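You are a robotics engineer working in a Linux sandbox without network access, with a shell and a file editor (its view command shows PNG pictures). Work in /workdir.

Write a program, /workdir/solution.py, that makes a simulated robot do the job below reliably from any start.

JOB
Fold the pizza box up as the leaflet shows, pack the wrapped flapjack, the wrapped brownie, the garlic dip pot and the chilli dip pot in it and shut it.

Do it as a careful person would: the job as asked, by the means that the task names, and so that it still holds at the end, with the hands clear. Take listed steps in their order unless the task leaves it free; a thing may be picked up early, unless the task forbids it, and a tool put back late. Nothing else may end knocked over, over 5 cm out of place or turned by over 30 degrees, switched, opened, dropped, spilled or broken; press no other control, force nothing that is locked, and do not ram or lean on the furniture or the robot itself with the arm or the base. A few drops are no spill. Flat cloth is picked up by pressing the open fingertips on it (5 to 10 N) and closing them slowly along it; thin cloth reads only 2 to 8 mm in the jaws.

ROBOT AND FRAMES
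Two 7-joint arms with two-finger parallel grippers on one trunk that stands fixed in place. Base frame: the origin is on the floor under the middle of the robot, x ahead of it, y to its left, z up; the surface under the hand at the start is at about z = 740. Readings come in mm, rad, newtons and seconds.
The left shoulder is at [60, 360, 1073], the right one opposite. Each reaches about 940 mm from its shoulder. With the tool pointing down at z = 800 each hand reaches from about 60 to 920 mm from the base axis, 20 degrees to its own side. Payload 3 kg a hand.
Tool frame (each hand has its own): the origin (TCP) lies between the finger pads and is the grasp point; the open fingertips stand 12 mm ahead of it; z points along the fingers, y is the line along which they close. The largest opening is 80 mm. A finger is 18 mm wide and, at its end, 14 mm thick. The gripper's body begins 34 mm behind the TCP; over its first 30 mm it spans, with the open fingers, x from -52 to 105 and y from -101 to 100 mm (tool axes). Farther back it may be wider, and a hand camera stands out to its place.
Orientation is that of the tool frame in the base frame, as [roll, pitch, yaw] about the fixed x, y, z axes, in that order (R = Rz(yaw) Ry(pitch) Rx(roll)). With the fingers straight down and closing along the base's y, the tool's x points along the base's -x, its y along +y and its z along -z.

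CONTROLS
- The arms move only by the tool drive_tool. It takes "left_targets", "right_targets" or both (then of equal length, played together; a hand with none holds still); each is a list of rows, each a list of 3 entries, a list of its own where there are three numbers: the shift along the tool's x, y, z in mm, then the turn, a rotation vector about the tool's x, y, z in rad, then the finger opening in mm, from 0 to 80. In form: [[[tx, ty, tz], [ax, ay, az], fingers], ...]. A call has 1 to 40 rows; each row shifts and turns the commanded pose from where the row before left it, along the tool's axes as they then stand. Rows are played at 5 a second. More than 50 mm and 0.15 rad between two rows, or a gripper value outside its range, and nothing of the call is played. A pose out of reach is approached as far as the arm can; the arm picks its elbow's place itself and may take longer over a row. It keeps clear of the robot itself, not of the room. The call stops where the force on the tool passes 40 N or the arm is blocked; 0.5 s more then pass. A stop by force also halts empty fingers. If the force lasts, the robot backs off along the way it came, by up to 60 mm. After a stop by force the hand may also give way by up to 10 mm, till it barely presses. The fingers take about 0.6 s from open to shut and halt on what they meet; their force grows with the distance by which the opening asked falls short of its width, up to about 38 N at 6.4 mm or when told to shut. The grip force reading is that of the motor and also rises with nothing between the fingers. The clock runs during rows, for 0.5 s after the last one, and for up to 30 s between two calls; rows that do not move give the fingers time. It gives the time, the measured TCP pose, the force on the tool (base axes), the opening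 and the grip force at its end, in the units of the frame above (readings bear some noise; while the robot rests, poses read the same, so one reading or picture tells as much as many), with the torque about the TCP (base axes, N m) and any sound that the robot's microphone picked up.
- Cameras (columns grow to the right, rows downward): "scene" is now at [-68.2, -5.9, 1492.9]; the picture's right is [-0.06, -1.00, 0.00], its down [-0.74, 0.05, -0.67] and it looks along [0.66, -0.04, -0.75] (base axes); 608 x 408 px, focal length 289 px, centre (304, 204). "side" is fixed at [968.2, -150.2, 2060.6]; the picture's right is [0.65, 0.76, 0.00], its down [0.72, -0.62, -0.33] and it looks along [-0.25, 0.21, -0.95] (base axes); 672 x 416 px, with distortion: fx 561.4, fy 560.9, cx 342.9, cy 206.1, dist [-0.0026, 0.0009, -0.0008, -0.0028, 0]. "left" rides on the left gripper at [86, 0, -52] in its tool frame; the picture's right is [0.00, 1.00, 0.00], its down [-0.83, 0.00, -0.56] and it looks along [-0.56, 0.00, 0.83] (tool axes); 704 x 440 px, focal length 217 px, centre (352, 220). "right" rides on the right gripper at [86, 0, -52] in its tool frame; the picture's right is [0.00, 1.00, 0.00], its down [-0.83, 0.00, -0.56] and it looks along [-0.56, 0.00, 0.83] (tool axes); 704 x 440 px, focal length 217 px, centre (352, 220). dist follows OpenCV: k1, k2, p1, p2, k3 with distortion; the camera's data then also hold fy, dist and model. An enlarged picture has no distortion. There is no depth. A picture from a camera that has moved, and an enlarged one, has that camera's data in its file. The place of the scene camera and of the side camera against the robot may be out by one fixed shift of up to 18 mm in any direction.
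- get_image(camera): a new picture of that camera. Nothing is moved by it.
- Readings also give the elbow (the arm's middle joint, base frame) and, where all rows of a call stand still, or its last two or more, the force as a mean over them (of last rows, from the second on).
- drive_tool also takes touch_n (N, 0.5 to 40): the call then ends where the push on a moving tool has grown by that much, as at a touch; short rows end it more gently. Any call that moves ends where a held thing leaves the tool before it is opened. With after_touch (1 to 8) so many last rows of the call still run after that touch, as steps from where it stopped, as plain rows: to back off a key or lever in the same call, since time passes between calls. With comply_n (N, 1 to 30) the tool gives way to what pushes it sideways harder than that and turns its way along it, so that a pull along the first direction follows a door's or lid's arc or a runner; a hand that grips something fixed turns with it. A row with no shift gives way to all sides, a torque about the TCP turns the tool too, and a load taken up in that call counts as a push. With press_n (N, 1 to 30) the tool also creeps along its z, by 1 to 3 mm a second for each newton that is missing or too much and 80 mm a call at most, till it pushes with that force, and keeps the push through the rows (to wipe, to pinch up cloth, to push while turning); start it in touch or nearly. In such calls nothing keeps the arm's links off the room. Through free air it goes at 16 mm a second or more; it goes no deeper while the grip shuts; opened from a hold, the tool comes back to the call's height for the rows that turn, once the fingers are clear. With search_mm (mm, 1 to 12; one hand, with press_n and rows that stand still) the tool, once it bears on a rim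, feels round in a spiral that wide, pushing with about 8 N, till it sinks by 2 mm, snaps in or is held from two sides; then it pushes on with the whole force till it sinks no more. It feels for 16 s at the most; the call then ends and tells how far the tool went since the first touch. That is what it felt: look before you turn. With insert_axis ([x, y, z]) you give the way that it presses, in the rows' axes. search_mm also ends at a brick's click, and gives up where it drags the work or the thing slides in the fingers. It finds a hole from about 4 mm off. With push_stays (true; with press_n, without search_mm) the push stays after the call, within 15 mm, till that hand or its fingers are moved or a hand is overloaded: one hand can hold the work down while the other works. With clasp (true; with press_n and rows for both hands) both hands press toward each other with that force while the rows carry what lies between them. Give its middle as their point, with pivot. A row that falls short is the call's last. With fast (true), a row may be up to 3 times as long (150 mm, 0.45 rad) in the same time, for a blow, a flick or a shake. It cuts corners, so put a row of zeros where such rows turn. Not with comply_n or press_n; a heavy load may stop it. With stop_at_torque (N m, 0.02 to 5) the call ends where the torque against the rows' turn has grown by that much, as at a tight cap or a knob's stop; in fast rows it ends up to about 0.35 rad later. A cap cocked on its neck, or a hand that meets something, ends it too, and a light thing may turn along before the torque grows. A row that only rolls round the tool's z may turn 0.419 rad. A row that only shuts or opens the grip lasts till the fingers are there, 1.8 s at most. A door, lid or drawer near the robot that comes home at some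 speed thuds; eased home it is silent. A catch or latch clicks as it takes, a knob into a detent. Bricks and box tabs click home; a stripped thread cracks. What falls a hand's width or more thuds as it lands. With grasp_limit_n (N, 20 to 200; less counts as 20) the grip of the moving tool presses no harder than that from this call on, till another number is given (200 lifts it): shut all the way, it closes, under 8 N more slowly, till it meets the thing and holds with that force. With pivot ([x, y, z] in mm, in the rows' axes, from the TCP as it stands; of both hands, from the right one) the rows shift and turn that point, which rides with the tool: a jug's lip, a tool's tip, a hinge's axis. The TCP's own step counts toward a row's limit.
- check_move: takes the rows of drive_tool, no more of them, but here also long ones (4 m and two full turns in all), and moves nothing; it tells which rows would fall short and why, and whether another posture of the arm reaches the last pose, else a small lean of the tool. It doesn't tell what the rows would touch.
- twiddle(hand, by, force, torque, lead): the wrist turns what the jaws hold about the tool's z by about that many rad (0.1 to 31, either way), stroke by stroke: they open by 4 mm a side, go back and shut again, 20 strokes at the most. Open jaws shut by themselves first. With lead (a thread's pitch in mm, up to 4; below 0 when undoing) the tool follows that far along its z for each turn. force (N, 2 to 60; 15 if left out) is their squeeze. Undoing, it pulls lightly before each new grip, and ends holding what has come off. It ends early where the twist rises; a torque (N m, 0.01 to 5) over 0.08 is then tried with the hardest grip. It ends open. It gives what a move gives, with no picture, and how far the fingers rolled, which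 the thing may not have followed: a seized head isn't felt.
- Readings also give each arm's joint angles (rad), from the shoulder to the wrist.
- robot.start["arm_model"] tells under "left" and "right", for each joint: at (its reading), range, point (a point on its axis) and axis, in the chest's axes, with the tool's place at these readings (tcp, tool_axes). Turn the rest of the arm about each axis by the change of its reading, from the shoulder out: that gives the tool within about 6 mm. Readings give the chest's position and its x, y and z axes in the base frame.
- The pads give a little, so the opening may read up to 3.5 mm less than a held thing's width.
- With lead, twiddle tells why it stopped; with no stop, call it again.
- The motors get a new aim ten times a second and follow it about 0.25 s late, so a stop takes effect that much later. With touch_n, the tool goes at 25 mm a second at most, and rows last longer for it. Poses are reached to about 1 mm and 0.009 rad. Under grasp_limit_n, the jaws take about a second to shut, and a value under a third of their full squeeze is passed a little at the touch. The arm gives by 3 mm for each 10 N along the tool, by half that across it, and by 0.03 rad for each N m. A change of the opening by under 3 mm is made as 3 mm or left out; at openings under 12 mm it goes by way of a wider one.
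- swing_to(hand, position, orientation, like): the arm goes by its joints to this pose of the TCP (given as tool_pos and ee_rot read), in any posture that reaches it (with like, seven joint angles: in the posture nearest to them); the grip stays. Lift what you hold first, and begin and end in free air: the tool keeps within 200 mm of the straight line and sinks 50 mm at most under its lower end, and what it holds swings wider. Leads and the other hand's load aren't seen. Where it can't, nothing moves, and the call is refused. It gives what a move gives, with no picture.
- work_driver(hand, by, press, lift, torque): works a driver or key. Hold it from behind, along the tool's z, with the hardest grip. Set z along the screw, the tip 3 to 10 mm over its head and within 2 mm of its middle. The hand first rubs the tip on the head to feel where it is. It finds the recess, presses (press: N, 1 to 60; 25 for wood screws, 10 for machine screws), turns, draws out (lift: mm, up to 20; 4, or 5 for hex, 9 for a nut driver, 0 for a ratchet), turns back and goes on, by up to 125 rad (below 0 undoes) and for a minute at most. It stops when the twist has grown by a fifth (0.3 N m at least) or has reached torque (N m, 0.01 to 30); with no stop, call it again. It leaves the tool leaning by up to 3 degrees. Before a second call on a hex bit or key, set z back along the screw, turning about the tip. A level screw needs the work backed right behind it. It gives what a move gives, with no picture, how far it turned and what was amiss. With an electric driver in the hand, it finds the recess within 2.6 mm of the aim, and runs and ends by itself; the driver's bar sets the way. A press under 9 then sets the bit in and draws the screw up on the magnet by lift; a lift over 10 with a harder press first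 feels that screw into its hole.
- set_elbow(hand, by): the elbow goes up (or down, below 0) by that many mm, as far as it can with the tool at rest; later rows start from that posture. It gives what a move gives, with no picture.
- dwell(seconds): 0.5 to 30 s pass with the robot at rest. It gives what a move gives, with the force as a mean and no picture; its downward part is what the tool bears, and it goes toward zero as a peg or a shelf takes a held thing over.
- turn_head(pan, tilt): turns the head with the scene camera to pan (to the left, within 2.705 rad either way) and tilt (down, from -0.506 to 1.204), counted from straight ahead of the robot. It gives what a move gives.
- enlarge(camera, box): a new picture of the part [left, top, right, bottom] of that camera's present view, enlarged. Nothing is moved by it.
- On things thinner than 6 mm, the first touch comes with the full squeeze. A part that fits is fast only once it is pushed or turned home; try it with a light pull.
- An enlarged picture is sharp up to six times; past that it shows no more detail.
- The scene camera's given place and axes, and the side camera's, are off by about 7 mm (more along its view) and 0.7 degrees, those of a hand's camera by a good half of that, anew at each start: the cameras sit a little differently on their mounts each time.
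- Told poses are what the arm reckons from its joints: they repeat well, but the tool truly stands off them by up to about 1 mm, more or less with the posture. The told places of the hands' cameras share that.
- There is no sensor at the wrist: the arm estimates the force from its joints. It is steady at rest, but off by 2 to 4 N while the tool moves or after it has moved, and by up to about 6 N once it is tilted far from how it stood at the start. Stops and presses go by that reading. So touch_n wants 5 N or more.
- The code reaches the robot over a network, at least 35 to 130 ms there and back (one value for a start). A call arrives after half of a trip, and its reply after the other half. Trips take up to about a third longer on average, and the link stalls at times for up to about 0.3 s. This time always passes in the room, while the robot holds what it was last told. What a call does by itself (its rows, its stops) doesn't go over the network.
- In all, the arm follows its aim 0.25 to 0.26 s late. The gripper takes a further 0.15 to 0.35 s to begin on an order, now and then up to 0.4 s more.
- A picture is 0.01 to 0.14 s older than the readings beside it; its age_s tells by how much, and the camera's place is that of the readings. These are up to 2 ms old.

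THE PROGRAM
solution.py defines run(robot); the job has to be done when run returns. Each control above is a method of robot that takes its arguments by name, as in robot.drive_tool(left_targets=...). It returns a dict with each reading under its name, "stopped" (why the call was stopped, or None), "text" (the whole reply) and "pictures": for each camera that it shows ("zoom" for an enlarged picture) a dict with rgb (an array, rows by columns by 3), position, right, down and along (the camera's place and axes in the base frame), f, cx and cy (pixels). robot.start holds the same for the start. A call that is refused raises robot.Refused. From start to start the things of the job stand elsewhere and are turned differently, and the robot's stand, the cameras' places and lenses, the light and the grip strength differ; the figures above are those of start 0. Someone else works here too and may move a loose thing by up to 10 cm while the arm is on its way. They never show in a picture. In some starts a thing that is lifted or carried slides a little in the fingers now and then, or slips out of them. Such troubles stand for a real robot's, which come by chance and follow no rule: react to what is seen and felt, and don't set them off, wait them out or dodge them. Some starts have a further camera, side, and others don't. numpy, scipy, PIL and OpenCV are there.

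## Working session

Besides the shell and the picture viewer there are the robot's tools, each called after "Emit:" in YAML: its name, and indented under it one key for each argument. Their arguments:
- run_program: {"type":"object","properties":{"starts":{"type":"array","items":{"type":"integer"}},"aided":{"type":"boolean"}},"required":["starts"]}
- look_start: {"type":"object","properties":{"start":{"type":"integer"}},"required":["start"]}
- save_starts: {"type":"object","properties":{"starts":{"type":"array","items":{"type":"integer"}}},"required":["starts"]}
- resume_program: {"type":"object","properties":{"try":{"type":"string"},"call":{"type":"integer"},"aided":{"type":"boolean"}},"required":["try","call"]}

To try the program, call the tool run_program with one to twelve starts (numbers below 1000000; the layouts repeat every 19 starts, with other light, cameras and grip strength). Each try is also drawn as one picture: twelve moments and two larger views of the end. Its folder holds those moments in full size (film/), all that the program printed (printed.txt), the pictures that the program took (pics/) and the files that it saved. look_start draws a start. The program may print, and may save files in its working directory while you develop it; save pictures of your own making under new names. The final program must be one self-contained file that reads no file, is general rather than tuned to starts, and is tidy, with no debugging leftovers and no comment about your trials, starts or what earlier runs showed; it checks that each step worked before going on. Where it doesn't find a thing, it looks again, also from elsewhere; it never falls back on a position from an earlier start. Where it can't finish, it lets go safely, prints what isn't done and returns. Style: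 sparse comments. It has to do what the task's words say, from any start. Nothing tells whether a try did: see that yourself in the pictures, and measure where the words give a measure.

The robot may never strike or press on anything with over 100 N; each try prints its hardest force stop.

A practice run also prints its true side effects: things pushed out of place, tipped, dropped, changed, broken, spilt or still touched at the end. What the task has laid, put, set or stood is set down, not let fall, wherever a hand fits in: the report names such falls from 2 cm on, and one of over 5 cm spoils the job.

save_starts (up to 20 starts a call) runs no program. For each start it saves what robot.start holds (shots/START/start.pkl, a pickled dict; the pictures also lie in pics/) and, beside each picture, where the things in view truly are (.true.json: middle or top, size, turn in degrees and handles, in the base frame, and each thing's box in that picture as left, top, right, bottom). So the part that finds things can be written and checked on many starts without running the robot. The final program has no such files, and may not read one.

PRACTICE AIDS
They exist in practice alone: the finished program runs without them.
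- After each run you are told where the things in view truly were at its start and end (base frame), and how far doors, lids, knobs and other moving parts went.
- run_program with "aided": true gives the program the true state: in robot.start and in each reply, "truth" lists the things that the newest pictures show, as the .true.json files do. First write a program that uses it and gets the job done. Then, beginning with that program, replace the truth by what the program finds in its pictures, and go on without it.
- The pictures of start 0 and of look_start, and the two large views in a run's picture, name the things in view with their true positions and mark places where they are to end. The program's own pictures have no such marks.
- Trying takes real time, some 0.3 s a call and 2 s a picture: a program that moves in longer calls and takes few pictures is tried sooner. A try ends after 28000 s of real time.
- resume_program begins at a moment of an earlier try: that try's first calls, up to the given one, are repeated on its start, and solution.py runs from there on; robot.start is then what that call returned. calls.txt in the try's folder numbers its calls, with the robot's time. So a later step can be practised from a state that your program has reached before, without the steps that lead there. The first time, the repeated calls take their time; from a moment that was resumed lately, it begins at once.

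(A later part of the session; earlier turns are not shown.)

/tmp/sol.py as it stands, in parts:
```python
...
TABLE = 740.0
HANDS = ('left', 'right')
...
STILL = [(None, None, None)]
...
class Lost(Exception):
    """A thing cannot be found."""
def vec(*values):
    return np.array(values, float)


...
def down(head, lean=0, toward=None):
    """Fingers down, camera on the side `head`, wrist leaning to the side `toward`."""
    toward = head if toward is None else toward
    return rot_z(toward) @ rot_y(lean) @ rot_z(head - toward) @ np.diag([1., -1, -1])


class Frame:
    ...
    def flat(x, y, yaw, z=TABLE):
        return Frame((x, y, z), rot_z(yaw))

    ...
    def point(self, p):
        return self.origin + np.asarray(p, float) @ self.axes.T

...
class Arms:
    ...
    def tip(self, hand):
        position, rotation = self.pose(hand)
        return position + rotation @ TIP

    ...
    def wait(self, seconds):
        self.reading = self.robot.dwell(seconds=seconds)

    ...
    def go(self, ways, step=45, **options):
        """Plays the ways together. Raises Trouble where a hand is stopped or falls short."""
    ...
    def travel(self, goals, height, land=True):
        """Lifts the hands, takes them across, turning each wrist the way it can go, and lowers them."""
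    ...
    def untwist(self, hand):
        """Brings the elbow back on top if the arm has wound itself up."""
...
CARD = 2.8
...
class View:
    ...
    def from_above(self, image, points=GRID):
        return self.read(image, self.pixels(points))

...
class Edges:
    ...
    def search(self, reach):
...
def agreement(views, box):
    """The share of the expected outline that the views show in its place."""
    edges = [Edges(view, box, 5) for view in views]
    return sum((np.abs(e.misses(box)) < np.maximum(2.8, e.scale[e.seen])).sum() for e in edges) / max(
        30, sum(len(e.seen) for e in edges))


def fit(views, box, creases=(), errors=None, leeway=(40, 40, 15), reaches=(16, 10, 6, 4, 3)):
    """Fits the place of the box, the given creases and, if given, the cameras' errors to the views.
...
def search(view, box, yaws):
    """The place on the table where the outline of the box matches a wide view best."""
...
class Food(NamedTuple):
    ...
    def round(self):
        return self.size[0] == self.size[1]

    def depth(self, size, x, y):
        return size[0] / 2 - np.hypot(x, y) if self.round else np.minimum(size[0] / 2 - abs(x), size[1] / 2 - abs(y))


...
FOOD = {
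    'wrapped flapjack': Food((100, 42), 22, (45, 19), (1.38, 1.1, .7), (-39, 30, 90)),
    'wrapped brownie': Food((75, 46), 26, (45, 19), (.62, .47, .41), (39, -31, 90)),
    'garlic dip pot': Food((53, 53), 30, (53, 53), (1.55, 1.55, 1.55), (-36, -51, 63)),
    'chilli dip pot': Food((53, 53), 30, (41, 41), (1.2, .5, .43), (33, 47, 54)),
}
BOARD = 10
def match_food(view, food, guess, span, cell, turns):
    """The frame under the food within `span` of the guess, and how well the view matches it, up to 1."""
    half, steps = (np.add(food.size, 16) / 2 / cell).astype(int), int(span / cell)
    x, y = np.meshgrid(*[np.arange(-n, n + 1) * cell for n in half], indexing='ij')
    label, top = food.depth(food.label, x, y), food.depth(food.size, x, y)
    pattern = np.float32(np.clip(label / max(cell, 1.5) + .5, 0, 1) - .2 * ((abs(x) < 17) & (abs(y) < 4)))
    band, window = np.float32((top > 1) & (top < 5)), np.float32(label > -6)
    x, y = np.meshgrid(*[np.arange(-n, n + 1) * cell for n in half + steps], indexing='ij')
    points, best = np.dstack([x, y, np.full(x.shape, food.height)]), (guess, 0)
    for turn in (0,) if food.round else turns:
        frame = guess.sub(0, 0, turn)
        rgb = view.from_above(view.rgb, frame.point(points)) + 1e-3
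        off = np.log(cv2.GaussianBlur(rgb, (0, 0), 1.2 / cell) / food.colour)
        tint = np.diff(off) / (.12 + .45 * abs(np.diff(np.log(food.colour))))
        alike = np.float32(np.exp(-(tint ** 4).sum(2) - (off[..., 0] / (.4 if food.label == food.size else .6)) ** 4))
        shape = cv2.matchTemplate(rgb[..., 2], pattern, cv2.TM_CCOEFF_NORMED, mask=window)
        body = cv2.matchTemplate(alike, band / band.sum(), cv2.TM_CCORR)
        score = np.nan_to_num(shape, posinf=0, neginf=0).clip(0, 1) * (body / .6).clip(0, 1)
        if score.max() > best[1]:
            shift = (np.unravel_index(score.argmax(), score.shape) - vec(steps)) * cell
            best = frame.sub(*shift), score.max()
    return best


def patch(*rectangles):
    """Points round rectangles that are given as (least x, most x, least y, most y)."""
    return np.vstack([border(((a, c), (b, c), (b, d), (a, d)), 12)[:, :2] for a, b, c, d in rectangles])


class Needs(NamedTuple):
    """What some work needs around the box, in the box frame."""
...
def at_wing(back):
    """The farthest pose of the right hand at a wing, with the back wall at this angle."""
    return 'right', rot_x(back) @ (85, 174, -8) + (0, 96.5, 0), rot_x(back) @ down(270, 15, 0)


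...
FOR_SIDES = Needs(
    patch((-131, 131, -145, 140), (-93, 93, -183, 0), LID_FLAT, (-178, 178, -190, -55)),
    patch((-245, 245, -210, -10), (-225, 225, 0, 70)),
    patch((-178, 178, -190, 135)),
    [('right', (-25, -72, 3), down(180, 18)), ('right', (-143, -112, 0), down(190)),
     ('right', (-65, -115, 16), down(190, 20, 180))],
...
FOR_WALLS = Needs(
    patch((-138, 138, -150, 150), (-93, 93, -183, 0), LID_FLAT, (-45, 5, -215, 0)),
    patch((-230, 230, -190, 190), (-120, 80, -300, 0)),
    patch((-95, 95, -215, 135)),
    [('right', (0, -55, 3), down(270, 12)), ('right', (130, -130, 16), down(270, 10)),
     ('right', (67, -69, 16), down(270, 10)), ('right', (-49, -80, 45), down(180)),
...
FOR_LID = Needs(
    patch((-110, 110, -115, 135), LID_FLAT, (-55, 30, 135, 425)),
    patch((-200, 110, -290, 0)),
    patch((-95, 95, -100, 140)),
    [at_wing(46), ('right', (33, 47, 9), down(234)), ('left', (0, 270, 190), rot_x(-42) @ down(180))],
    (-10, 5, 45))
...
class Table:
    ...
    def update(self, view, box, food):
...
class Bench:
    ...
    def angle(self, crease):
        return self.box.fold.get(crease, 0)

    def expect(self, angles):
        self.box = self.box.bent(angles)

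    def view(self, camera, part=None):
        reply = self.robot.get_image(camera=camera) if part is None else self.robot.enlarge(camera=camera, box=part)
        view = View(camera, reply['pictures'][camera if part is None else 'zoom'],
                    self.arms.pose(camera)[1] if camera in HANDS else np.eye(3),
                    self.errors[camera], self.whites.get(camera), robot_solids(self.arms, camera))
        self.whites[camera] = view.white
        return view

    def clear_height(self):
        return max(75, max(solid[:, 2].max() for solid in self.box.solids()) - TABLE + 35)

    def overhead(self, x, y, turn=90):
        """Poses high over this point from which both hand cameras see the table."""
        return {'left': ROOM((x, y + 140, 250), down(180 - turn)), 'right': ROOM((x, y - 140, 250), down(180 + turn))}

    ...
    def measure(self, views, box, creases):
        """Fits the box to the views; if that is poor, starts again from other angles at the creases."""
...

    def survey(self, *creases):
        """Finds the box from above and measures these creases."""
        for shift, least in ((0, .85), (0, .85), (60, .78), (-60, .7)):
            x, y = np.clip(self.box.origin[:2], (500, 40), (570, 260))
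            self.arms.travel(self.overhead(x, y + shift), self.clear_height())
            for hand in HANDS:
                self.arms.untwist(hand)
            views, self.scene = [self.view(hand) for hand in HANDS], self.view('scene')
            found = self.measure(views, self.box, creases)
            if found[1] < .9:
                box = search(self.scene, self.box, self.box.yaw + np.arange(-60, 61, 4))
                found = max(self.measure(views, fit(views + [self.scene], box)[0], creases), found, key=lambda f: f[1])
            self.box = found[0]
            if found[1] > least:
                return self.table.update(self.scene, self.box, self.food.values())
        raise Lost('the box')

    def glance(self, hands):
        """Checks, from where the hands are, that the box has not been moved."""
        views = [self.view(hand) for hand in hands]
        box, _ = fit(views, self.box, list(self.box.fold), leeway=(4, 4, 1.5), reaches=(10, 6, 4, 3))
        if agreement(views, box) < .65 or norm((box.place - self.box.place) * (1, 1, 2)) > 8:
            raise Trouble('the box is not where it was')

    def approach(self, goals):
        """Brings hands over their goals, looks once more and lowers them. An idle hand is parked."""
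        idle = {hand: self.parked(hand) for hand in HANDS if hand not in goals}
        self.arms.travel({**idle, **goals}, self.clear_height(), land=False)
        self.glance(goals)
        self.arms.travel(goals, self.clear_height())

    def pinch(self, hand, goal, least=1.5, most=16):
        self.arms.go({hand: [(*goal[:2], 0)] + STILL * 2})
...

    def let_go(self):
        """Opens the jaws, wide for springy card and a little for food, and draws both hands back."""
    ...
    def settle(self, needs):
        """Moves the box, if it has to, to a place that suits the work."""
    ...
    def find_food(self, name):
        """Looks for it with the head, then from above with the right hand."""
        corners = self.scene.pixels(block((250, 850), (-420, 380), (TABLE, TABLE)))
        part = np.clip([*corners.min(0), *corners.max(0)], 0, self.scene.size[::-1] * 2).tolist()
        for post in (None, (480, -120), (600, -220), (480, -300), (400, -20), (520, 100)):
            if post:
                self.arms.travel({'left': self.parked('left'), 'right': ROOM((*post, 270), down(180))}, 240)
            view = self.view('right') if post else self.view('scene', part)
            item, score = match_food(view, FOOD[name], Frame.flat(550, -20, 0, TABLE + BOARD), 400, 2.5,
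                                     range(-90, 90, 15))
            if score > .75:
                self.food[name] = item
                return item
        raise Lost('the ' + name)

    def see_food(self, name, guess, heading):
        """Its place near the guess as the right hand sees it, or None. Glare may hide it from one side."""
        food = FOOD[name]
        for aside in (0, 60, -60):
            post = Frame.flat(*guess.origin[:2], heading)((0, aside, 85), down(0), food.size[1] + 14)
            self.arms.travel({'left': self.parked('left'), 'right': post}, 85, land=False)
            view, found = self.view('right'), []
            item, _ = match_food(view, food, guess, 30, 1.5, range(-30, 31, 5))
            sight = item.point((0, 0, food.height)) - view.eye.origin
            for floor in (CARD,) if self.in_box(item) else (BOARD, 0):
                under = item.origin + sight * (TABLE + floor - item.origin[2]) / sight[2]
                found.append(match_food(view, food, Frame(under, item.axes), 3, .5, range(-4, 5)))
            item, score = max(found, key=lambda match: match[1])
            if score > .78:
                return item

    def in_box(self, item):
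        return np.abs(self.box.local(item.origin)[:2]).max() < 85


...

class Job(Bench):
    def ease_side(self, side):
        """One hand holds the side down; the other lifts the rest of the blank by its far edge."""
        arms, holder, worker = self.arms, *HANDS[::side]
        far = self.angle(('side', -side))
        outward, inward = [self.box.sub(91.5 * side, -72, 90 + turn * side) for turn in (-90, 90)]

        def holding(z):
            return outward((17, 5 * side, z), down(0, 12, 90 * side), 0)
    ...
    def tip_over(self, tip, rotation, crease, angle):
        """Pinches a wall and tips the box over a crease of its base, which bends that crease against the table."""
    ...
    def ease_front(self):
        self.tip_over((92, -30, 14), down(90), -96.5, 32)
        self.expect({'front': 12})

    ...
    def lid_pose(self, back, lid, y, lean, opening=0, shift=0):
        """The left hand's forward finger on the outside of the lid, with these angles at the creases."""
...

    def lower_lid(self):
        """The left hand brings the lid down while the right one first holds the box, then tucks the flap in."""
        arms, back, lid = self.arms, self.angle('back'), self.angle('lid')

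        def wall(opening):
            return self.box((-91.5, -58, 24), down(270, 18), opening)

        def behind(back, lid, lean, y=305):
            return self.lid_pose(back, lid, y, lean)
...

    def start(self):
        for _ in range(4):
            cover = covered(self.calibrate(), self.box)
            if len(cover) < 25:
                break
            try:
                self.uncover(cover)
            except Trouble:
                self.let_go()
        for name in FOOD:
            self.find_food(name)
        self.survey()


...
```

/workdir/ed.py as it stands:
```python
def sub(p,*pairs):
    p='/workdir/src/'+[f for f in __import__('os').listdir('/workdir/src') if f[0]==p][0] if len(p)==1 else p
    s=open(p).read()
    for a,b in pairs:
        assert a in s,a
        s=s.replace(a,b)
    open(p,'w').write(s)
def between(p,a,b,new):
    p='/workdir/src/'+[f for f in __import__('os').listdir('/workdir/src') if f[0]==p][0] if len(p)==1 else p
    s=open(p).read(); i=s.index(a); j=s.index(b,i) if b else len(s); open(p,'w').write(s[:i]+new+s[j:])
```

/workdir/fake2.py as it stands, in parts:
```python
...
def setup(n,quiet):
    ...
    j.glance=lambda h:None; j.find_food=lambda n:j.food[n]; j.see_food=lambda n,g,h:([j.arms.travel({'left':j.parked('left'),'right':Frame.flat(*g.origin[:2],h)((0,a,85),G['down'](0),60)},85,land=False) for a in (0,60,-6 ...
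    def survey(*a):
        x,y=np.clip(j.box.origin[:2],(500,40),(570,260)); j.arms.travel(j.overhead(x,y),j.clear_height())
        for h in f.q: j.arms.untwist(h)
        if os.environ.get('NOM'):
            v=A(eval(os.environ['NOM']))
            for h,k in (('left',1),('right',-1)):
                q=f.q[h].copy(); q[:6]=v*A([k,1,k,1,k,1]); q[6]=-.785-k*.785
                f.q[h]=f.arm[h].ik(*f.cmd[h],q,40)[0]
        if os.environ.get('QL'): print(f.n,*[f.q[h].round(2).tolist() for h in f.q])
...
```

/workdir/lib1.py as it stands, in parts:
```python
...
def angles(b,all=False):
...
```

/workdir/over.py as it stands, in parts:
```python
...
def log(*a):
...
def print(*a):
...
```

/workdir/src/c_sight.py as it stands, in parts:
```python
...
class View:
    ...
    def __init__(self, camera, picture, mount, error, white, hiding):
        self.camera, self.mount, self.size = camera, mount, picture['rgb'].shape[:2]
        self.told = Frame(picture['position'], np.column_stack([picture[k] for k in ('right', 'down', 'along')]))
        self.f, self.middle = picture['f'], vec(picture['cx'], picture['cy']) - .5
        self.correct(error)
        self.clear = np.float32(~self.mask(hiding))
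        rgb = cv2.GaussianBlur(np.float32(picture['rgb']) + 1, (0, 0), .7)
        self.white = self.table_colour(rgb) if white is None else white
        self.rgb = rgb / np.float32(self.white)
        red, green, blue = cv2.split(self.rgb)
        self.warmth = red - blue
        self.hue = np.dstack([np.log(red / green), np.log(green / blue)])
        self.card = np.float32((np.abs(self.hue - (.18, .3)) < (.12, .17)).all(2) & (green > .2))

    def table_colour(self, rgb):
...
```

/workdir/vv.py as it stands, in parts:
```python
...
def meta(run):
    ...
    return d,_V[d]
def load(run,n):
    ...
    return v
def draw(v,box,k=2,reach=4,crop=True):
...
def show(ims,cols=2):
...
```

```bash
cd /workdir; for d in runs/070_*; do echo $d $(grep -m1 "tip_over:998<ease_front" $d/log.txt | sed -E 's/.*F\[[^]]*\]//; s/ +/ /g') '|' $(grep -A6 -m1 "tip_over:1000<ease_front" $d/log.txt | grep survey\ @ | sed 's/.*Fw/Fw/'); done; for d in runs/070_*; do echo $d $(grep -E "lower_lid:12(45|48|49|50|51|52) " $d/log.txt | grep -oE "(Lid|Fl|Bw)=[0-9.]+|lower_lid:[0-9]+" | sed 's/lower_lid:12/|/' | tr '\n' ' '); done; W=170 ./R 070_start4 "#### flap in" "#### wrapped fl" | grep -v "<survey"
```

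```text
runs/070_start10 o3g25 box=[585 142 787 1 24] Fw=14.3 Bw=-2.3 Top=5.5 In=4.0 | Fw 2/0.9
runs/070_start11 o3g42 box=[530 114 793 -10 30] Fw=26.9 Top=2.8 Bw=-2.4 | Fw 12/11.7
runs/070_start12 o3g28 box=[549 203 787 -5 25] Bw=-2.2 Fw=16.8 In=3.1 Top=4.9 | Fw 6/4.8
runs/070_start13 o3g27 box=[564 214 788 0 25] Bw=-2.3 Fw=18.1 Top=4.7 In=2.7 | Fw 8/6.4
runs/070_start2 o3g36 box=[544 104 791 -11 29] Top=2.8 Bw=-2.3 Fw=26.2 | Fw 11/11.1
runs/070_start3 o3g29 box=[551 104 789 -5 26] Bw=-2.4 Fw=17.6 Top=5.0 In=3.1 | Fw 8/5.8
runs/070_start4 o3g35 box=[572 194 791 1 29] Bw=-2.3 Top=3.4 Fw=24.1 | Fw 11/10.0
runs/070_start6 o3g41 box=[532 175 792 -9 30] Bw=-2.4 Fw=27.6 Top=2.6 | Fw 13/12.1
runs/070_start7 o3g42 box=[543 164 793 -10 31] Bw=-2.4 Fw=28.1 Top=2.3 | Fw 13/12.5
runs/070_start8 o3g41 box=[576 203 791 0 30] Bw=-2.4 Fw=28.3 Top=1.9 | Fw 13/12.5
runs/070_start10
runs/070_start11 |45 Lid=75.1 |48 Lid=73.0 Fl=96.2 |49 Bw=86.6 Lid=86.2 Fl=108.0 |50 Fl=89.8 |51 Lid=88.7 Fl=87.9 |52
runs/070_start12 |45 Lid=74.0 |48 Lid=71.1 Fl=96.9 |49 Lid=81.3 Fl=116.2 |50 Fl=93.0 |51 Bw=87.0 Lid=88.3 Fl=88.9 |52 Lid=93.5 Fl=85.9
runs/070_start13 |45 Lid=73.0 |48 Lid=70.2 Fl=93.1 |49 Lid=81.5 Fl=114.9 |50 Bw=89.1 Fl=92.1 |51 Bw=86.5 Lid=89.5 Fl=88.0 |52 Lid=93.8 Fl=85.6
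runs/070_start2 |45 Lid=73.8 |48 Lid=71.5 Fl=93.8 |49 Lid=83.1 Bw=88.7 Fl=112.2 |50 Fl=91.5 |51 Lid=89.2 Bw=86.4 Fl=88.1 |52 Lid=93.8 Fl=85.6
runs/070_start3 |45 Lid=73.8 |48 Lid=71.5 Fl=90.3 |49 Bw=86.0 Lid=86.6 Fl=92.0 |50 Fl=88.1 |51 Lid=89.2 |52 Lid=93.5 Fl=85.8
runs/070_start4 |45 Lid=74.8 |48 Lid=72.6 Fl=96.2 |49 Bw=87.6 Lid=85.0 Fl=111.8 |50 Lid=87.5 Fl=88.3 |51 Lid=89.4 |52 Lid=93.8 Fl=85.6
runs/070_start6 |45 Lid=74.8 |48 Lid=72.4 Fl=96.4 |49 Lid=83.1 Fl=116.0 |50 Lid=84.7 Fl=92.1 |51 Bw=86.4 Lid=89.3 Fl=88.0 |52 Lid=93.8 Fl=85.6
runs/070_start7 |45 Lid=74.4 |48 Lid=72.2 Fl=99.8 |49 Bw=89.0 Lid=82.1 Fl=116.5 |50 Lid=83.8 Fl=92.5 |51 Bw=87.1 Lid=87.8 Fl=89.1 |52 Lid=92.8 Fl=86.3
runs/070_start8 |45 Lid=72.7 |48 Lid=70.1 Fl=93.8 |49 Bw=88.5 Lid=82.2 Fl=115.0 |50 Fl=91.5 |51 Bw=86.3 Lid=88.9 Fl=88.1 |52 Lid=93.3 Fl=86.0
#### flap in @276 t=434.8
[277 439] travel:196<approach:786 l[0 344 169]F[0 -2 0]o40 r[-72 -394 230]F[0 0 -1]o80 
 == glance @278 err [1.2 -0.1 0.] [0.99] 
[279 442] travel:196<approach:788 l[1 344 151]F[-1 0 1]o40 
[280 442] fold_flap:1122 l[1 297 122]F[-2 0 0]o40 
[281 444] pinch:791<fold_flap:1123 l[1 297 122]F[-1 0 -1]o3g35 
[282 447] fold_flap:1124 l[1 278 124]F[0 -1 2]o3g35 box=[448 115 742 9 0] Bw=30.9 Lid=0.3 Fl=111.3
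[283 452] wait:136<fold_flap:1125 
[284 455] fold_flap:1126 l[0 280 178]F[0 -2 -2]o24 box=[445 114 741 8 0] Fl=63.5
 == survey @288 [446.3 113.7 8.5] err [1.3 -0.3 0.5] [0.95] Fl 11/63.5 
[289 464] travel:196<approach:786 l[0 338 173]F[1 -1 0]o40 r[-76 -392 231]F[0 0 -1]o80 
 == glance @290 err [1.3 -0.3 0.5] [0.95] 
[291 466] travel:196<approach:788 l[0 337 160]F[-1 -1 1]o40 
[292 467] fold_flap:1122 l[0 297 123]F[0 0 1]o40 box=[446 104 742 8 0] Lid=-1.3
[293 468] pinch:791<fold_flap:1123 l[0 297 123]F[0 0 0]o0g27 
PRINT flap in: the card is not in the jaws
[294 470] let_go:800 l[0 297 123]F[0 0 0]o0g27 r[-76 -392 231]F[0 0 -2]o80 
[295 471] let_go:803 l[0 334 157]F[-1 -1 -2]o0g27 r[-76 -393 281]F[1 1 -2]o80 
 == survey @299 [447.5 103.8 8.4] err [1.5 -0.2 0.4] [0.97] Fl 8/63.4 
[300 480] travel:196<approach:786 l[0 342 167]F[-1 -2 1]o40 r[-77 -392 233]F[3 1 0]o80 
 == glance @301 err [1.5 -0.2 0.4] [0.92] 
[302 482] travel:196<approach:788 l[0 342 154]F[-1 -1 1]o40 
[303 483] fold_flap:1122 l[0 299 121]F[-1 2 0]o40 box=[446 102 742 8 0]
[304 484] pinch:791<fold_flap:1123 l[0 299 121]F[-1 2 0]o0g27 box=[458 79 741 11 0] Fl=61.3
PRINT flap in: the card is not in the jaws
[305 486] let_go:800 l[0 299 121]F[-1 2 0]o0g28 r[-77 -392 232]F[2 1 0]o80 
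[306 487] let_go:803 l[0 338 152]F[-1 0 -1]o0g26 r[-77 -392 282]F[1 0 -1]o80 
 == survey @310 [459.6 79.2 10.9] err [1.6 0.2 -0.1] [0.97] Fl 59/61.3 
#### wrapped flapjack packed @310 t=491.5
```

```bash
cd /workdir; W=170 ./R 070_start11 "#### wrapped brownie" "#### garlic" | grep -v "<survey"; for d in runs/070_*; do echo $d $(grep -E "== survey" $d/log.txt | grep -oE "(Fl|Lid|Bw|Lw|Rw|Fw) [-0-9]+/[-0-9.]+" | tr '\n' ' '); done
```

```text
#### wrapped brownie packed @319 t=522.0
[320 525] travel:196<see_food:890 l[-3 383 250]F[0 0 2]o24 r[58 -266 87]F[0 1 0]o60 
 == food @321 wrapped brownie [570.3 -166.7 740. -83.] err [-1.7 8.3 0.] [0.73, 0.83, 0.87]
[322 528] pick_up:1169<pack:1193 r[57 -257 11]F[-3 -2 6]o60 
[323 530] pick_up:1170<pack:1193 r[57 -257 11]F[-4 -1 6]o46g20 
[324 532] pack:1195 r[56 -258 57]F[-1 2 -1]o46g22 brownie=[571 -176 809 -82 0]
[325 534] travel:196<pack:1196 r[38 -29 56]F[-2 -1 0]o46g21 brownie=[524 48 808 -82 0]
 == glance @327 err [0.4 -0.3 0.2] [0.95] 
[328 536] travel:196<set_down:1181 r[38 -29 56]F[-1 -1 1]o46g21 
[329 537] set_down:1182<pack:1198 r[39 -29 23]F[-1 1 -1]o46g21 brownie=[524 48 775 -82 0]
[330 539] set_down:1185<pack:1198 r[38 -29 18]F[-3 1 0]o46g22 brownie=[524 48 770 -82 0]
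[331 540] set_down:1185<pack:1198 r[39 -29 14]F[-1 0 -2]o46g21 brownie=[524 48 766 -82 0]
[332 541] set_down:1185<pack:1198 r[38 -29 9]F[-2 1 0]o46g21 brownie=[524 48 761 -82 0]
[333 543] set_down:1188<pack:1198 r[38 -29 9]F[-2 2 1]o55 brownie=[524 48 756 -82 0]
[334 544] set_down:1189<pack:1198 r[38 -29 90]F[-3 0 -1]o55 
[335 546] travel:196<see_food:890 l[-3 383 250]F[-1 0 2]o24 r[38 -29 86]F[-3 -1 -1]o60 
 == food @336 wrapped brownie [524.5 49.3 742.8 98.2] err [0.5 1.3 0.2] [0.84, 0.86]
PRINT wrapped brownie packed: it does not lie in its place
[337 549] let_go:800 l[-3 383 250]F[0 0 2]o70 r[38 -29 86]F[-3 -1 -1]o74 
[338 550] let_go:803 l[-4 383 300]F[0 0 0]o70 r[38 -29 136]F[-1 0 1]o74 
 == survey @342 [481. 83.8 7.1] err [0. -0.2 0.1] [0.99] 
[343 557] travel:196<see_food:890 l[-4 383 250]F[0 0 1]o70 r[39 -39 87]F[-1 -1 0]o60 
 == food @344 wrapped brownie [524.5 49.3 742.8 97.2] err [0.5 1.3 -0.8] [0.89, 0.88]
[345 560] pick_up:1169<pack:1193 r[38 -38 11]F[-2 0 3]o60 
[346 562] pick_up:1170<pack:1193 r[39 -38 10]F[-2 0 0]o46g17 
[347 564] pack:1195 r[38 -37 56]F[-3 1 -1]o46g17 brownie=[524 49 802 -82 0]
[348 566] travel:196<pack:1196 r[38 -29 56]F[-1 0 0]o46g17 brownie=[522 57 802 -82 0]
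 == glance @350 err [-1. -0.2 0.1] [0.96] 
[351 568] travel:196<set_down:1181 r[39 -29 56]F[-1 1 -1]o46g17 
[352 569] set_down:1182<pack:1198 r[38 -29 22]F[-1 -1 -1]o46g17 brownie=[522 58 768 -82 0]
[353 570] set_down:1185<pack:1198 r[38 -29 18]F[-2 0 0]o46g16 brownie=[523 57 763 -82 0]
[354 572] set_down:1185<pack:1198 r[38 -29 14]F[-3 1 -1]o46g17 brownie=[523 57 760 -82 0]
[355 573] set_down:1185<pack:1198 r[38 -29 10]F[-1 0 1]o46g17 brownie=[523 57 756 -83 0]
[356 574] set_down:1188<pack:1198 r[38 -29 10]F[-1 0 0]o55 
[357 576] set_down:1189<pack:1198 r[38 -29 89]F[-1 -1 0]o55 
[358 577] travel:196<see_food:890 l[-4 383 250]F[0 1 1]o70 r[38 -29 86]F[-2 0 0]o60 
 == food @359 wrapped brownie [523. 58.3 742.8 97.1] err [0. 1.3 0.1] [0.86, 0.89]
#### garlic dip pot packed @359 t=577.3
runs/070_start10 Fw 2/0.9 Fw 2/1.0 Fw 2/0.9 Fw 2/0.9
runs/070_start11 Fw 12/11.7 Fw 45/45.7 Fw 92/89.3 Bw 32/33.0 Rw 100/99.3 Lw 99/98.2 Fl 64/63.0 Bw 67/86.4 Lid 108/89.9 Bw 84/86.4 Lid 104/89.9
runs/070_start12 Fw 6/4.8 Fw 9/8.1 Fw 46/40.1 Fw 92/89.3 Bw 31/32.6 Rw 98/98.3 Lw 94/97.3 Fl 69/63.4 Bw 86/86.8 Lid 93/93.5
runs/070_start13 Fw 8/6.4 Fw 46/37.5 Fw 92/89.3 Bw 32/33.0 Rw 99/97.4 Lw 95/97.6 Fl 73/63.4 Bw 86/86.9 Lid 90/94.0
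runs/070_start2 Fw 11/11.1 Fw 44/44.5 Fw 90/89.3 Bw 32/33.1 Rw 95/93.6 Lw 102/98.2 Fl 60/64.1 Bw 91/86.9 Lid 92/93.9
runs/070_start3 Fw 8/5.8 Fw 46/37.8 Fw 90/89.3 Bw 32/32.9 Rw 95/98.5 Lw 99/97.9 Fl 64/63.0 Bw 92/86.8 Lid 85/93.5
runs/070_start4 Fw 11/10.0 Fw 44/44.5 Fw 92/89.3 Bw 32/32.9 Rw 100/98.3 Lw 95/98.7 Fl 11/63.5 Fl 8/63.4 Fl 59/61.3 Bw 87/86.9 Lid 89/93.9
runs/070_start6 Fw 13/12.1 Fw 45/44.9 Fw 92/89.3 Bw 32/32.9 Rw 101/95.8 Lw 94/97.2 Fl 64/63.6 Bw 87/86.9 Lid 92/93.9
runs/070_start7 Fw 13/12.5 Fw 44/45.2 Fw 92/89.3 Bw 32/32.6 Rw 105/97.7 Lw 93/98.7 Fl 79/63.7 Bw 85/86.8 Lid 90/92.9
runs/070_start8 Fw 13/12.5 Fw 45/45.1 Fw 93/89.3 Bw 32/33.0 Rw 96/94.4 Lw 92/92.1 Fl 64/63.3 Bw 87/86.8 Lid 89/93.4
```

```bash
cd /workdir; python3 - <<'E'
from vv import *
ims=[]
for run,ns in (('070_start4',(286,287)),('070_start11',(422,423))):
    for n in ns:
        v=load(run,n); ims.append(draw(v,v.true,2))
show(ims,2)
E
```

```text
(no output)
```

View /workdir/v/a.png

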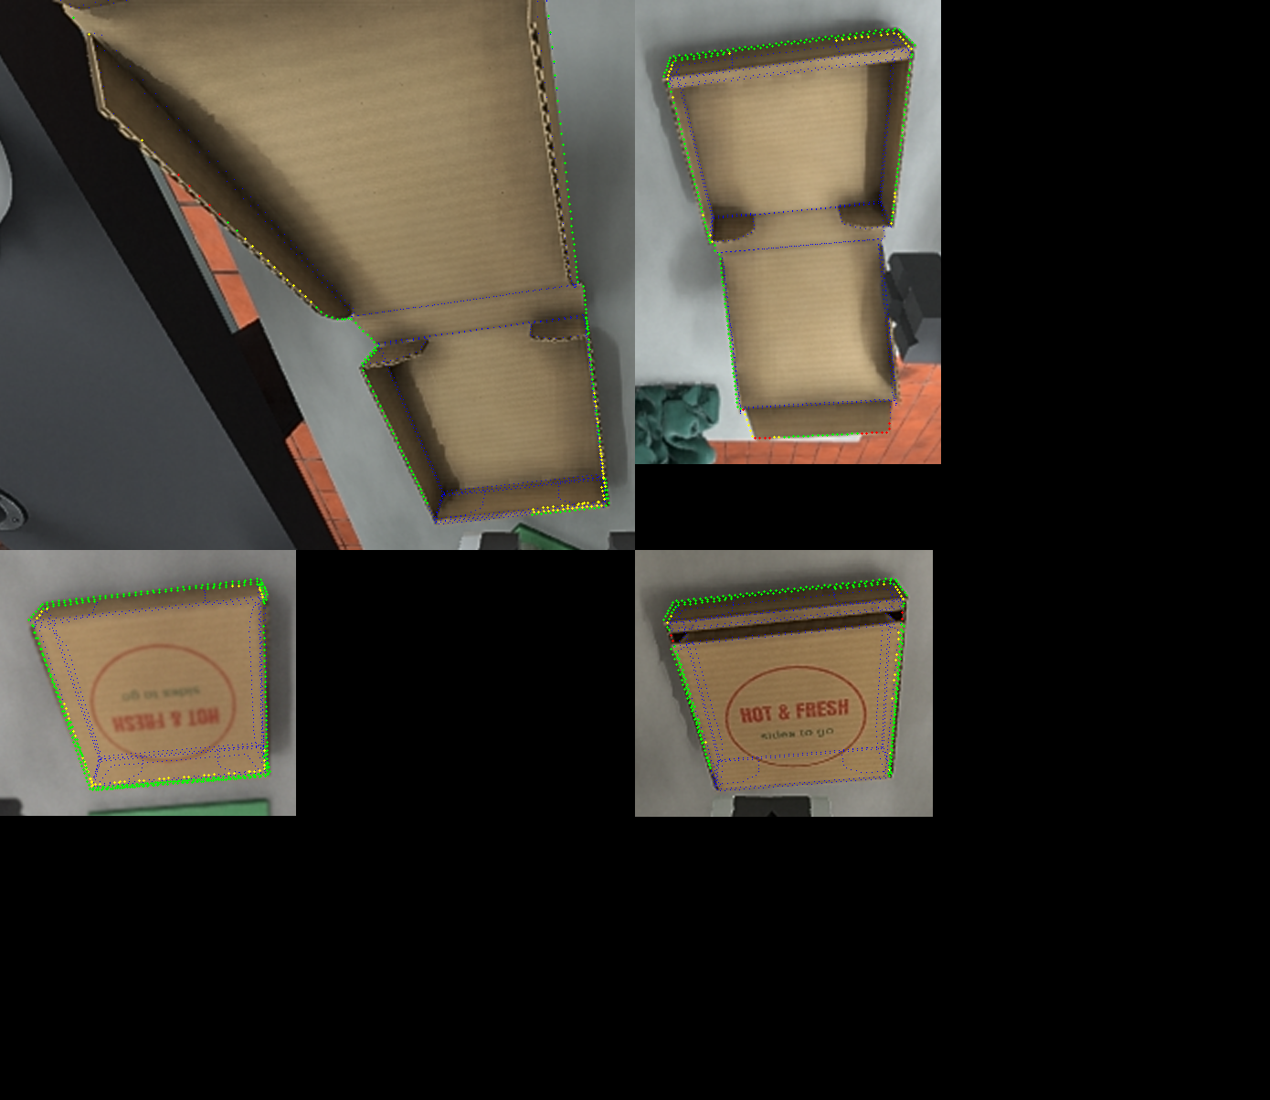

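```bash
cd /workdir; grep -h "raised" runs/070_*/log.txt | cut -c1-100; for d in runs/070_*; do echo $d; grep -E "green board=" $d/log.txt | sed -E 's/ +/ /g' | cut -c1-60,100-260 | head -3;  grep -E "== food" $d/log.txt | awk '{print}' | sed -E 's/ +/ /g; s/\[ /[/g' | grep -E "None|740\.|err \[(-?[3-9]\.|-?[0-9]{2})|err \[[-0-9.]+ (-?[3-9]\.|-?[0-9]{2})" | cut -c1-140; done
cat > t7.py <<'E'
from vv import *
for s in (2,3,4,6,7,8,11,12,13):
    run=f'070_start{s}'; d,V=meta(run); out=[]
    for n,m in V.items():
        if not m['where'].startswith('see_food') or 'pick_up' not in m['where']: continue
        v=load(run,n); tip=vec(*m['reading']['right_tool_pos'])
        name=min(FOOD,key=lambda k:norm(m['true'][k][:2]-tip[:2])); t=m['true'][name]; food=FOOD[name]
        item=Frame.flat(t[0],t[1],t[3],TABLE+BOARD)
        x,y=np.mgrid[-70:71:3,-70:71:3]; dep=food.depth(food.size,x,y); ring=(dep<-3)&(dep>-12)
        hue=v.from_above(v.hue,item.point(np.dstack([x,y,0*x])))
        out.append(round(float((hue[...,0][ring]<-.25).mean()),2))
    print(s,out)
E
python3 t7.py
```

```text
runs/070_start10
runs/070_start11
 == food @321 wrapped brownie [570.3 -166.7 740. -83. ] err [-1.7 8.3 0. ] [0.73, 0.83, 0.87]
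runs/070_start12
 == food @13 wrapped brownie [464.3 -196.5 750. -60. ] err [0.3 3.5 -5. ] [0.89]
runs/070_start13
runs/070_start2
runs/070_start3
runs/070_start4
runs/070_start6
runs/070_start7
[2 4] travel:196<calibrate:736 l[-70 130 250]F[2 0 0]o80 r[ 552 -178 745 -30 0]
 == food @14 garlic dip pot [472.5 -227.5 750. 0. ] err [-3.5 -1.5 30. ] [0.91]
runs/070_start8
 == food @14 garlic dip pot [610. -145. 750. 0.] err [-3. 2. 81.] [0.91]
2 [0.79, 0.72, 0.52, 0.52]
3 [0.85, 0.8, 0.58, 0.57]
4 [0.75, 0.71, 0.53, 0.5]
6 [0.75, 0.71, 0.55, 0.53]
7 [0.73, 0.68, 0.72, 0.56, 0.56, 0.5]
8 [0.83, 0.76, 0.56, 0.57]
11 [0.75, 0.72, 0.0, 0.52, 0.52]
12 [0.8, 0.71, 0.65, 0.55, 0.61, 0.6]
13 [0.75, 0.71, 0.53, 0.52]
```

```bash
cd /workdir; cat > t8.py <<'E'
from vv import *
for s in (2,4,6,8,11,13):
    run=f'070_start{s}'; d,V=meta(run); out=[]
    ns=[n for n,m in V.items() if m['where'].startswith('survey') and m['camera']=='left']
    for n in ns:
        vs=[load(run,n),load(run,n+1)]
        out.append(round(agreement(vs,fit(vs,vs[0].true)[0])*100))
    print(s,out)
E
python3 t8.py
python3 - <<'E'
from ed import *
sub('c',('''        self.warmth = red - blue
        self.hue = np.dstack([np.log(red / green), np.log(green / blue)])
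''','''        self.hue = np.dstack([np.log(red / green), np.log(green / blue)])
        self.warmth = (red - blue) * ((.5 - self.hue[..., 0]) / .15).clip(0, 1)
'''))
E
python3 t8.py
```

```text
2 [100, 88, 88, 91, 89, 89, 92, 97, 95, 99, 99, 98, 93, 87, 86, 79, 82, 80, 87]
4 [100, 99, 99, 98, 99, 98, 98, 98, 96, 99, 99, 95, 92, 93, 92, 90, 91, 91, 94, 93, 91, 86]
6 [99, 96, 97, 96, 96, 97, 96, 97, 97, 99, 98, 92, 91, 85, 85, 83, 82, 77, 87]
8 [99, 99, 98, 99, 98, 98, 98, 98, 96, 100, 99, 94, 96, 92, 90, 88, 92, 93, 86]
11 [100, 97, 97, 96, 98, 98, 97, 98, 96, 93, 96, 94, 90, 90, 89, 86, 84, 82, 88, 86, 89, 91]
13 [98, 99, 99, 98, 98, 98, 93, 95, 98, 95, 90, 85, 96, 91, 93, 93, 93, 88]
2 [100, 97, 99, 100, 98, 98, 98, 97, 95, 99, 99, 98, 93, 88, 89, 85, 85, 85, 87]
4 [100, 99, 99, 98, 99, 98, 98, 98, 96, 99, 99, 95, 92, 93, 92, 93, 92, 92, 96, 94, 93, 86]
6 [100, 98, 99, 98, 97, 98, 97, 97, 97, 99, 98, 92, 91, 85, 88, 87, 86, 81, 87]
8 [100, 99, 98, 99, 98, 98, 98, 98, 96, 100, 99, 94, 96, 92, 91, 89, 93, 94, 86]
11 [100, 97, 98, 98, 98, 98, 98, 98, 96, 93, 96, 94, 90, 90, 89, 87, 86, 82, 88, 86, 89, 91]
13 [98, 99, 98, 98, 98, 98, 93, 95, 98, 95, 90, 85, 96, 93, 95, 95, 96, 88]
```

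```bash
cd /workdir; python3 - <<'E'
from ed import *
sub('c',('''(1.38, 1.1, .7), (-39, 30, 90)''','''(1.38, 1.1, .7), (-39, -24, 90)'''),
 ('(39, -31, 90)','(39, 42, 90)'),('(-36, -51, 63)','(-36, 57, 80)'),('(33, 47, 54)','(33, -33, 54)'),
 ('''    return best
''','''    return best


def on_board(view, food, item):
    """Whether the green of the board shows round the food."""
    x, y = np.mgrid[-70:71:3, -70:71:3]
    hue = view.from_above(view.hue, item.point(np.dstack([x, y, 0 * x])))
    return (hue[abs(food.depth(food.size, x, y) + 7.5) < 4.5, 0] < -.25).mean() > .25
'''))
sub('d',("('right', (33, 47, 9), down(234))","('right', (39, 42, 9), down(270)), ('right', (-36, 57, 9), down(260))"),
 ("[at_wing(46), ('right', (39, 42, 9), down(270)), ('right', (-36, 57, 9), down(260)), ('left'","[at_wing(46), ('right', (39, 42, 9), down(270)), ('right', (-36, 57, 9), down(260)),\n     ('left'"))
between('e','    def survey','    def glance','''    def survey(self, *creases):
        """Finds the box from above and measures these creases, for which it also looks from a second side."""
        for shift, least in ((0, .82), (0, .82), (60, .76), (-60, .7)):
            x, y, views = self.box.origin[0], np.clip(self.box.origin[1], 40, 260) + shift, []
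            for post in [(np.clip(x - 40, 400, 560), y, 0)] * bool(creases) + [(np.clip(x, 500, 570), y)]:
                self.arms.travel(self.overhead(*post), self.clear_height())
                for hand in HANDS:
                    self.arms.untwist(hand)
                views += [self.view(hand) for hand in HANDS]
            self.scene = self.view('scene')
            found = self.measure(views, self.box, creases)
            if found[1] < .88:
                box = search(self.scene, self.box, self.box.yaw + np.arange(-60, 61, 4))
                found = max(self.measure(views, fit(views + [self.scene], box)[0], creases), found, key=lambda f: f[1])
            self.box = found[0]
            if found[1] > least:
                return self.table.update(self.scene, self.box, self.food.values())
        raise Lost('the box')

''')
between('e','            view, found = self.view(\'right\'), []','    def in_box','''            view = self.view('right')
            item, _ = match_food(view, food, guess, 30, 1.5, range(-30, 31, 5))
            floor = CARD if self.in_box(item) else BOARD if on_board(view, food, item) else 0
            sight = item.point((0, 0, food.height)) - view.eye.origin
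            under = item.origin + sight * (TABLE + floor - item.origin[2]) / sight[2]
            item, score = match_food(view, food, Frame(under, item.axes), 3, .5, range(-4, 5))
            if score > .78:
                return item

''')
sub('f',("self.tip_over((92, -30, 14), down(90), -96.5, 32)","self.tip_over((92, -64, 14), down(90), -96.5, 35)"),
("self.expect({'front': 12})","self.expect({'front': 13})"))
between('f','    def lower_lid','    def start','''    def tucking(self, y, z=50):
        return self.box((0, y, z), down(270, 20), 0, (-8.7, 0, 12))

    def lower_lid(self):
        """The left hand brings the lid down while the right one first holds the box, then tucks the flap in."""
        arms, tucking, back, lid = self.arms, self.tucking, self.angle('back'), self.angle('lid')

        def wall(opening):
            return self.box((-91.5, -58, 24), down(270, 18), opening)

        def behind(back, lid, lean, y=305):
            return self.lid_pose(back, lid, y, lean)

        def astride(lid, lean=26, shift=3):
            return self.lid_pose(90, lid, 205.6, lean, 80, shift)
        self.approach({'left': self.lid_pose(back + 3, lid, 400, 30), 'right': wall(20)})
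        self.pinch('right', wall(0))
        arms.go({'left': [behind(back - 8, lid, 53, 350), behind(back - 8, lid, 53)]})
        arms.go({'left': [behind(a, lid, np.interp(a, (40, 90), (53, 45))) for a in np.linspace(back, 90, 9)]
                 + [behind(90, a, 45) for a in np.linspace(lid, max(lid, 32), 5)[1:]]})
        lid = max(lid, 32) + 3
        arms.go({'left': [behind(90, lid - 2, 42, 289), behind(90, lid - 1, 38, 254),
                          self.lid_pose(90, lid, 205.6, 34, 40), astride(lid, 32, 0)] + STILL}, step=20)
        arms.go({'right': [wall(20)] + STILL})
        arms.go({'right': [self.box((-91.5, -72, 70), down(270, 20)), self.box((-60, -190, 80), down(270, 20), 0),
                           tucking(-160, 60)]})
        arms.go({'left': [astride(a, np.interp(a, (35, 60), (32, 26)), np.interp(a, (35, 70), (0, 3)))
                          for a in np.linspace(lid, 77, 8)[1:]] + STILL})
        arms.go({'right': [tucking(-115)]})
        arms.go({'right': [tucking(-82)]}, step=5)
        arms.go({'left': [astride(a) for a in (79, 81, 83, 85)] + STILL})
        arms.go({'right': [tucking(-100), tucking(-120, 75)]}, step=12)
        arms.go({'right': [tucking(-60, 80), tucking(-60, 62)]})
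        arms.go({'right': [tucking(-60, 47)]}, step=4)
        arms.go({'left': [astride(65, shift=12), self.box((0, 120, 130), down(180, 25, 90))]})

    def shut_lid(self):
        if self.angle('back') + self.angle('lid') < 165:
            self.lower_lid()
        else:
            self.approach({'right': self.tucking(-60, 85)})
            self.arms.go({'right': [self.tucking(-60, 47)]}, step=4)
        self.arms.wait(3)
        self.arms.go({'right': [self.tucking(-60, 58)]}, step=4)
        self.expect({'back': 87, 'lid': 93, 'flap': 86})

    def steps(self):
        """Each step: its name, the room it needs, its action, the creases it bends and a test of their angles."""
        both = ('first', 1), ('second', -1)
        return [
            *[(f'{name} side eased', FOR_SIDES, partial(self.ease_side, side), [('side', side)], within(6, 105))
              for name, side in both],
            *[(f'{name} side up', FOR_SIDES, partial(self.raise_side, side), [('side', side)], within(78, 105))
              for name, side in both],
            *[(f'{ear}s in', FOR_WALLS, partial(self.fold_ears, ear), [(ear, 1), (ear, -1)], within(65, 180))
              for ear in ('back ear', 'front ear')],
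            ('front wall eased', FOR_WALLS, self.ease_front, ['front'], within(6, 100)),
            ('front wall up', FOR_WALLS, self.raise_front, ['front'], within(33, 100)),
            ('front wall rolled over', FOR_WALLS, self.roll_front, ['front'], within(80, 100)),
            ('back wall up', FOR_LID, self.raise_back, ['back'], within(24, 100)),
            *[(f'{name} wing in', FOR_LID, partial(self.fold_wing, side), [('wing', side)], within(88, 125))
              for name, side in both],
            ('flap in', FOR_LID, self.fold_flap, ['flap'], within(50, 100)),
            *[(f'{name} packed', FOR_LID, partial(self.pack, name)) for name in FOOD],
            ('food counted', FOR_LID, self.count_food),
            ('lid shut', FOR_LID, self.shut_lid, ['back', 'lid'], lambda back, lid: back > 78 and back + lid > 177),
        ]

    def carry_out(self, name, needs, action, creases=(), test=None):
        """Tries the step until the cameras show that it has worked. Steps without creases check themselves."""
        for _ in range(4):
            try:
                self.settle(needs)
                action()
                if not creases:
                    return True
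            except Trouble as trouble:
                print(f'{name}: {trouble}')
                self.let_go()
            self.survey(*creases)
            if creases and test(*map(self.angle, creases)):
                return True
        return False

''')
sub('f',('''class Job(Bench):''','''def within(low, high):
    return lambda *angles: low < min(angles) and max(angles) < high


class Job(Bench):'''))
E
./build dev; sed -n 1,200p fake2.py | grep -n "survey\|on_board\|see_food" ; timeout 560 ./F2 2>&1 | tail -30 | cut -c1-200
```

```text
15:    j.glance=lambda h:None; j.find_food=lambda n:j.food[n]; j.see_food=lambda n,g,h:([j.arms.travel({'left':j.parked('left'),'right':Frame.flat(*g.origin[:2],h)((0,a,85),G['down'](0),60)},85,land=False) for a in (0,60,-60)],g)[1]
16:    def survey(*a):
25:    j.survey=survey
0: [676 190 -6] first side eased [597 190 77] m21 [560 190 -5] m34 [470 90 0] m26 | time 524 calls 240 low [26 22 35 22] issues 0 j6 0.09@57 -0.32@123 swings 4 j5 1.5@233 0.7@171
!! call 31 l: err 0 j2 0.97 [67 14 9 30]
1: [602 187 29] first side eased [550 250 90] m20 [540 230 -5] m19 [440 110 5] m36 | time 520 calls 239 low [26 14 9 22] issues 1 j6 0.1@10 -0.33@122 swings 3 j5 1.6@108 0.7@229
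2: [675 82 3] first side eased [630 80 85] m36 [640 120 -5] m34 [510 40 5] m36 | time 526 calls 240 low [26 28 31 22] issues 0 j6 0.06@108 -0.38@128 swings 4 j5 1.5@233 0.8@229
3: [633 116 46] first side eased [570 140 90] m37 [550 120 -10] m36 [490 60 5] m37 | time 519 calls 238 low [26 24 10 22] issues 0 j6 0.16@10 -0.26@126 swings 2 j5 1.7@107 0.6@67
4: [596 150 -9] first side eased [560 250 85] m22 [570 210 0] m32 [440 110 5] m36 | time 536 calls 246 low [26 22 33 22] issues 0 j6 -0.01@114 -0.33@129 swings 5 j5 1.6@239 0.8@203
5: [626 213 34] first side eased [570 220 85] m32 [530 230 -10] m25 [420 150 0] m21 | time 526 calls 241 low [26 24 8 22] issues 0 j6 0.11@7 -0.38@123 swings 5 j5 1.4@235 0.6@24
6: [646 158 83] first side eased [590 190 85] m37 [540 190 -10] m22 [430 120 0] m37 | time 513 calls 237 low [27 29 30 22] issues 0 j6 0.06@107 -0.31@121 swings 1 j5 1.4@231 0.6@186
7: [605 203 90] first side eased [560 210 90] m31 [530 180 -10] m22 [440 110 5] m36 | time 514 calls 237 low [27 23 21 22] issues 0 j6 -0.03@106 -0.33@121 swings 1 j5 1.5@231 0.7@162
!! call 30 l: err 0 j2 0.92 [67 14 9 31]
8: [590 200 71] first side eased [570 240 75] m21 [540 220 -10] m31 [440 110 5] m36 | time 512 calls 238 low [27 14 9 22] issues 1 j6 0.03@106 -0.33@121 swings 2 j5 1.6@231 0.8@161
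9: [658 279 1] first side eased [560 280 80] m11 [520 320 -10] m30 [400 190 5] m-2 | time 525 calls 241 low [26 26 12 22] issues 0 j6 0.09@7 -0.34@125 swings 5 j5 1.6@110 0.7@156
10: [668 189 -5] first side eased [587 184 78] m42 [590 170 0] m36 [480 70 5] m37 | time 523 calls 239 low [26 24 37 22] issues 0 j6 0.02@108 -0.26@128 swings 3 j5 1.5@233 0.7@229
11: [623 152 -11] first side eased [560 160 90] m31 [530 130 -10] m24 [470 80 5] m37 | time 534 calls 244 low [26 22 19 22] issues 0 j6 0.0@113 -0.25@133 swings 3 j5 1.5@238 0.7@30
12: [573 243 15] first side eased [560 250 85] m20 [570 220 0] m28 [440 110 5] m36 | time 524 calls 241 low [26 22 15 22] issues 0 j6 0.01@109 -0.33@124 swings 5 j5 1.6@234 0.8@230
13: [570 191 60] first side eased [550 250 90] m20 [540 220 -10] m28 [400 140 0] m40 | time 516 calls 238 low [26 15 8 22] issues 0 j6 0.1@10 -0.17@121 swings 2 j5 1.5@232 0.8@196
14: [621 213 128] first side eased [580 200 85] m39 [580 170 -5] m35 [480 70 5] m37 | time 520 calls 238 low [26 41 33 22] issues 0 j6 0.02@107 -0.26@127 swings 2 j5 1.5@232 0.6@170
15: [622 104 6] first side eased [580 150 95] m36 [580 110 10] m31 [510 40 5] m36 | time 530 calls 244 low [26 34 26 22] issues 0 j6 -0.01@62 -0.35@133 swings 3 j5 1.4@238 0.9@234
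16: [574 161 8] first side eased [560 210 90] m31 [550 180 -5] m24 [460 90 5] m37 | time 531 calls 241 low [26 22 15 22] issues 0 j6 0.01@109 -0.35@129 swings 5 j5 1.6@234 0.6@190
17: [631 217 125] first side eased [590 200 80] m41 [570 210 -5] m42 [450 100 5] m37 | time 513 calls 237 low [27 33 33 22] issues 0 j6 -0.01@106 -0.34@126 swings 1 j5 1.5@231 0.6@227
18: [593 166 28] first side eased [570 170 100] m21 [540 150 -10] m26 [470 80 5] m37 | time 524 calls 239 low [26 22 16 22] issues 0 j6 0.01@108 -0.25@128 swings 3 j5 1.6@233 0.6@229
```

```bash
cd /workdir; sed -n 16,25p fake2.py | cut -c1-260
```

```text
    def survey(*a):
        x,y=np.clip(j.box.origin[:2],(500,40),(570,260)); j.arms.travel(j.overhead(x,y),j.clear_height())
        for h in f.q: j.arms.untwist(h)
        if os.environ.get('NOM'):
            v=A(eval(os.environ['NOM']))
            for h,k in (('left',1),('right',-1)):
                q=f.q[h].copy(); q[:6]=v*A([k,1,k,1,k,1]); q[6]=-.785-k*.785
                f.q[h]=f.arm[h].ik(*f.cmd[h],q,40)[0]
        if os.environ.get('QL'): print(f.n,*[f.q[h].round(2).tolist() for h in f.q])
    j.survey=survey
```

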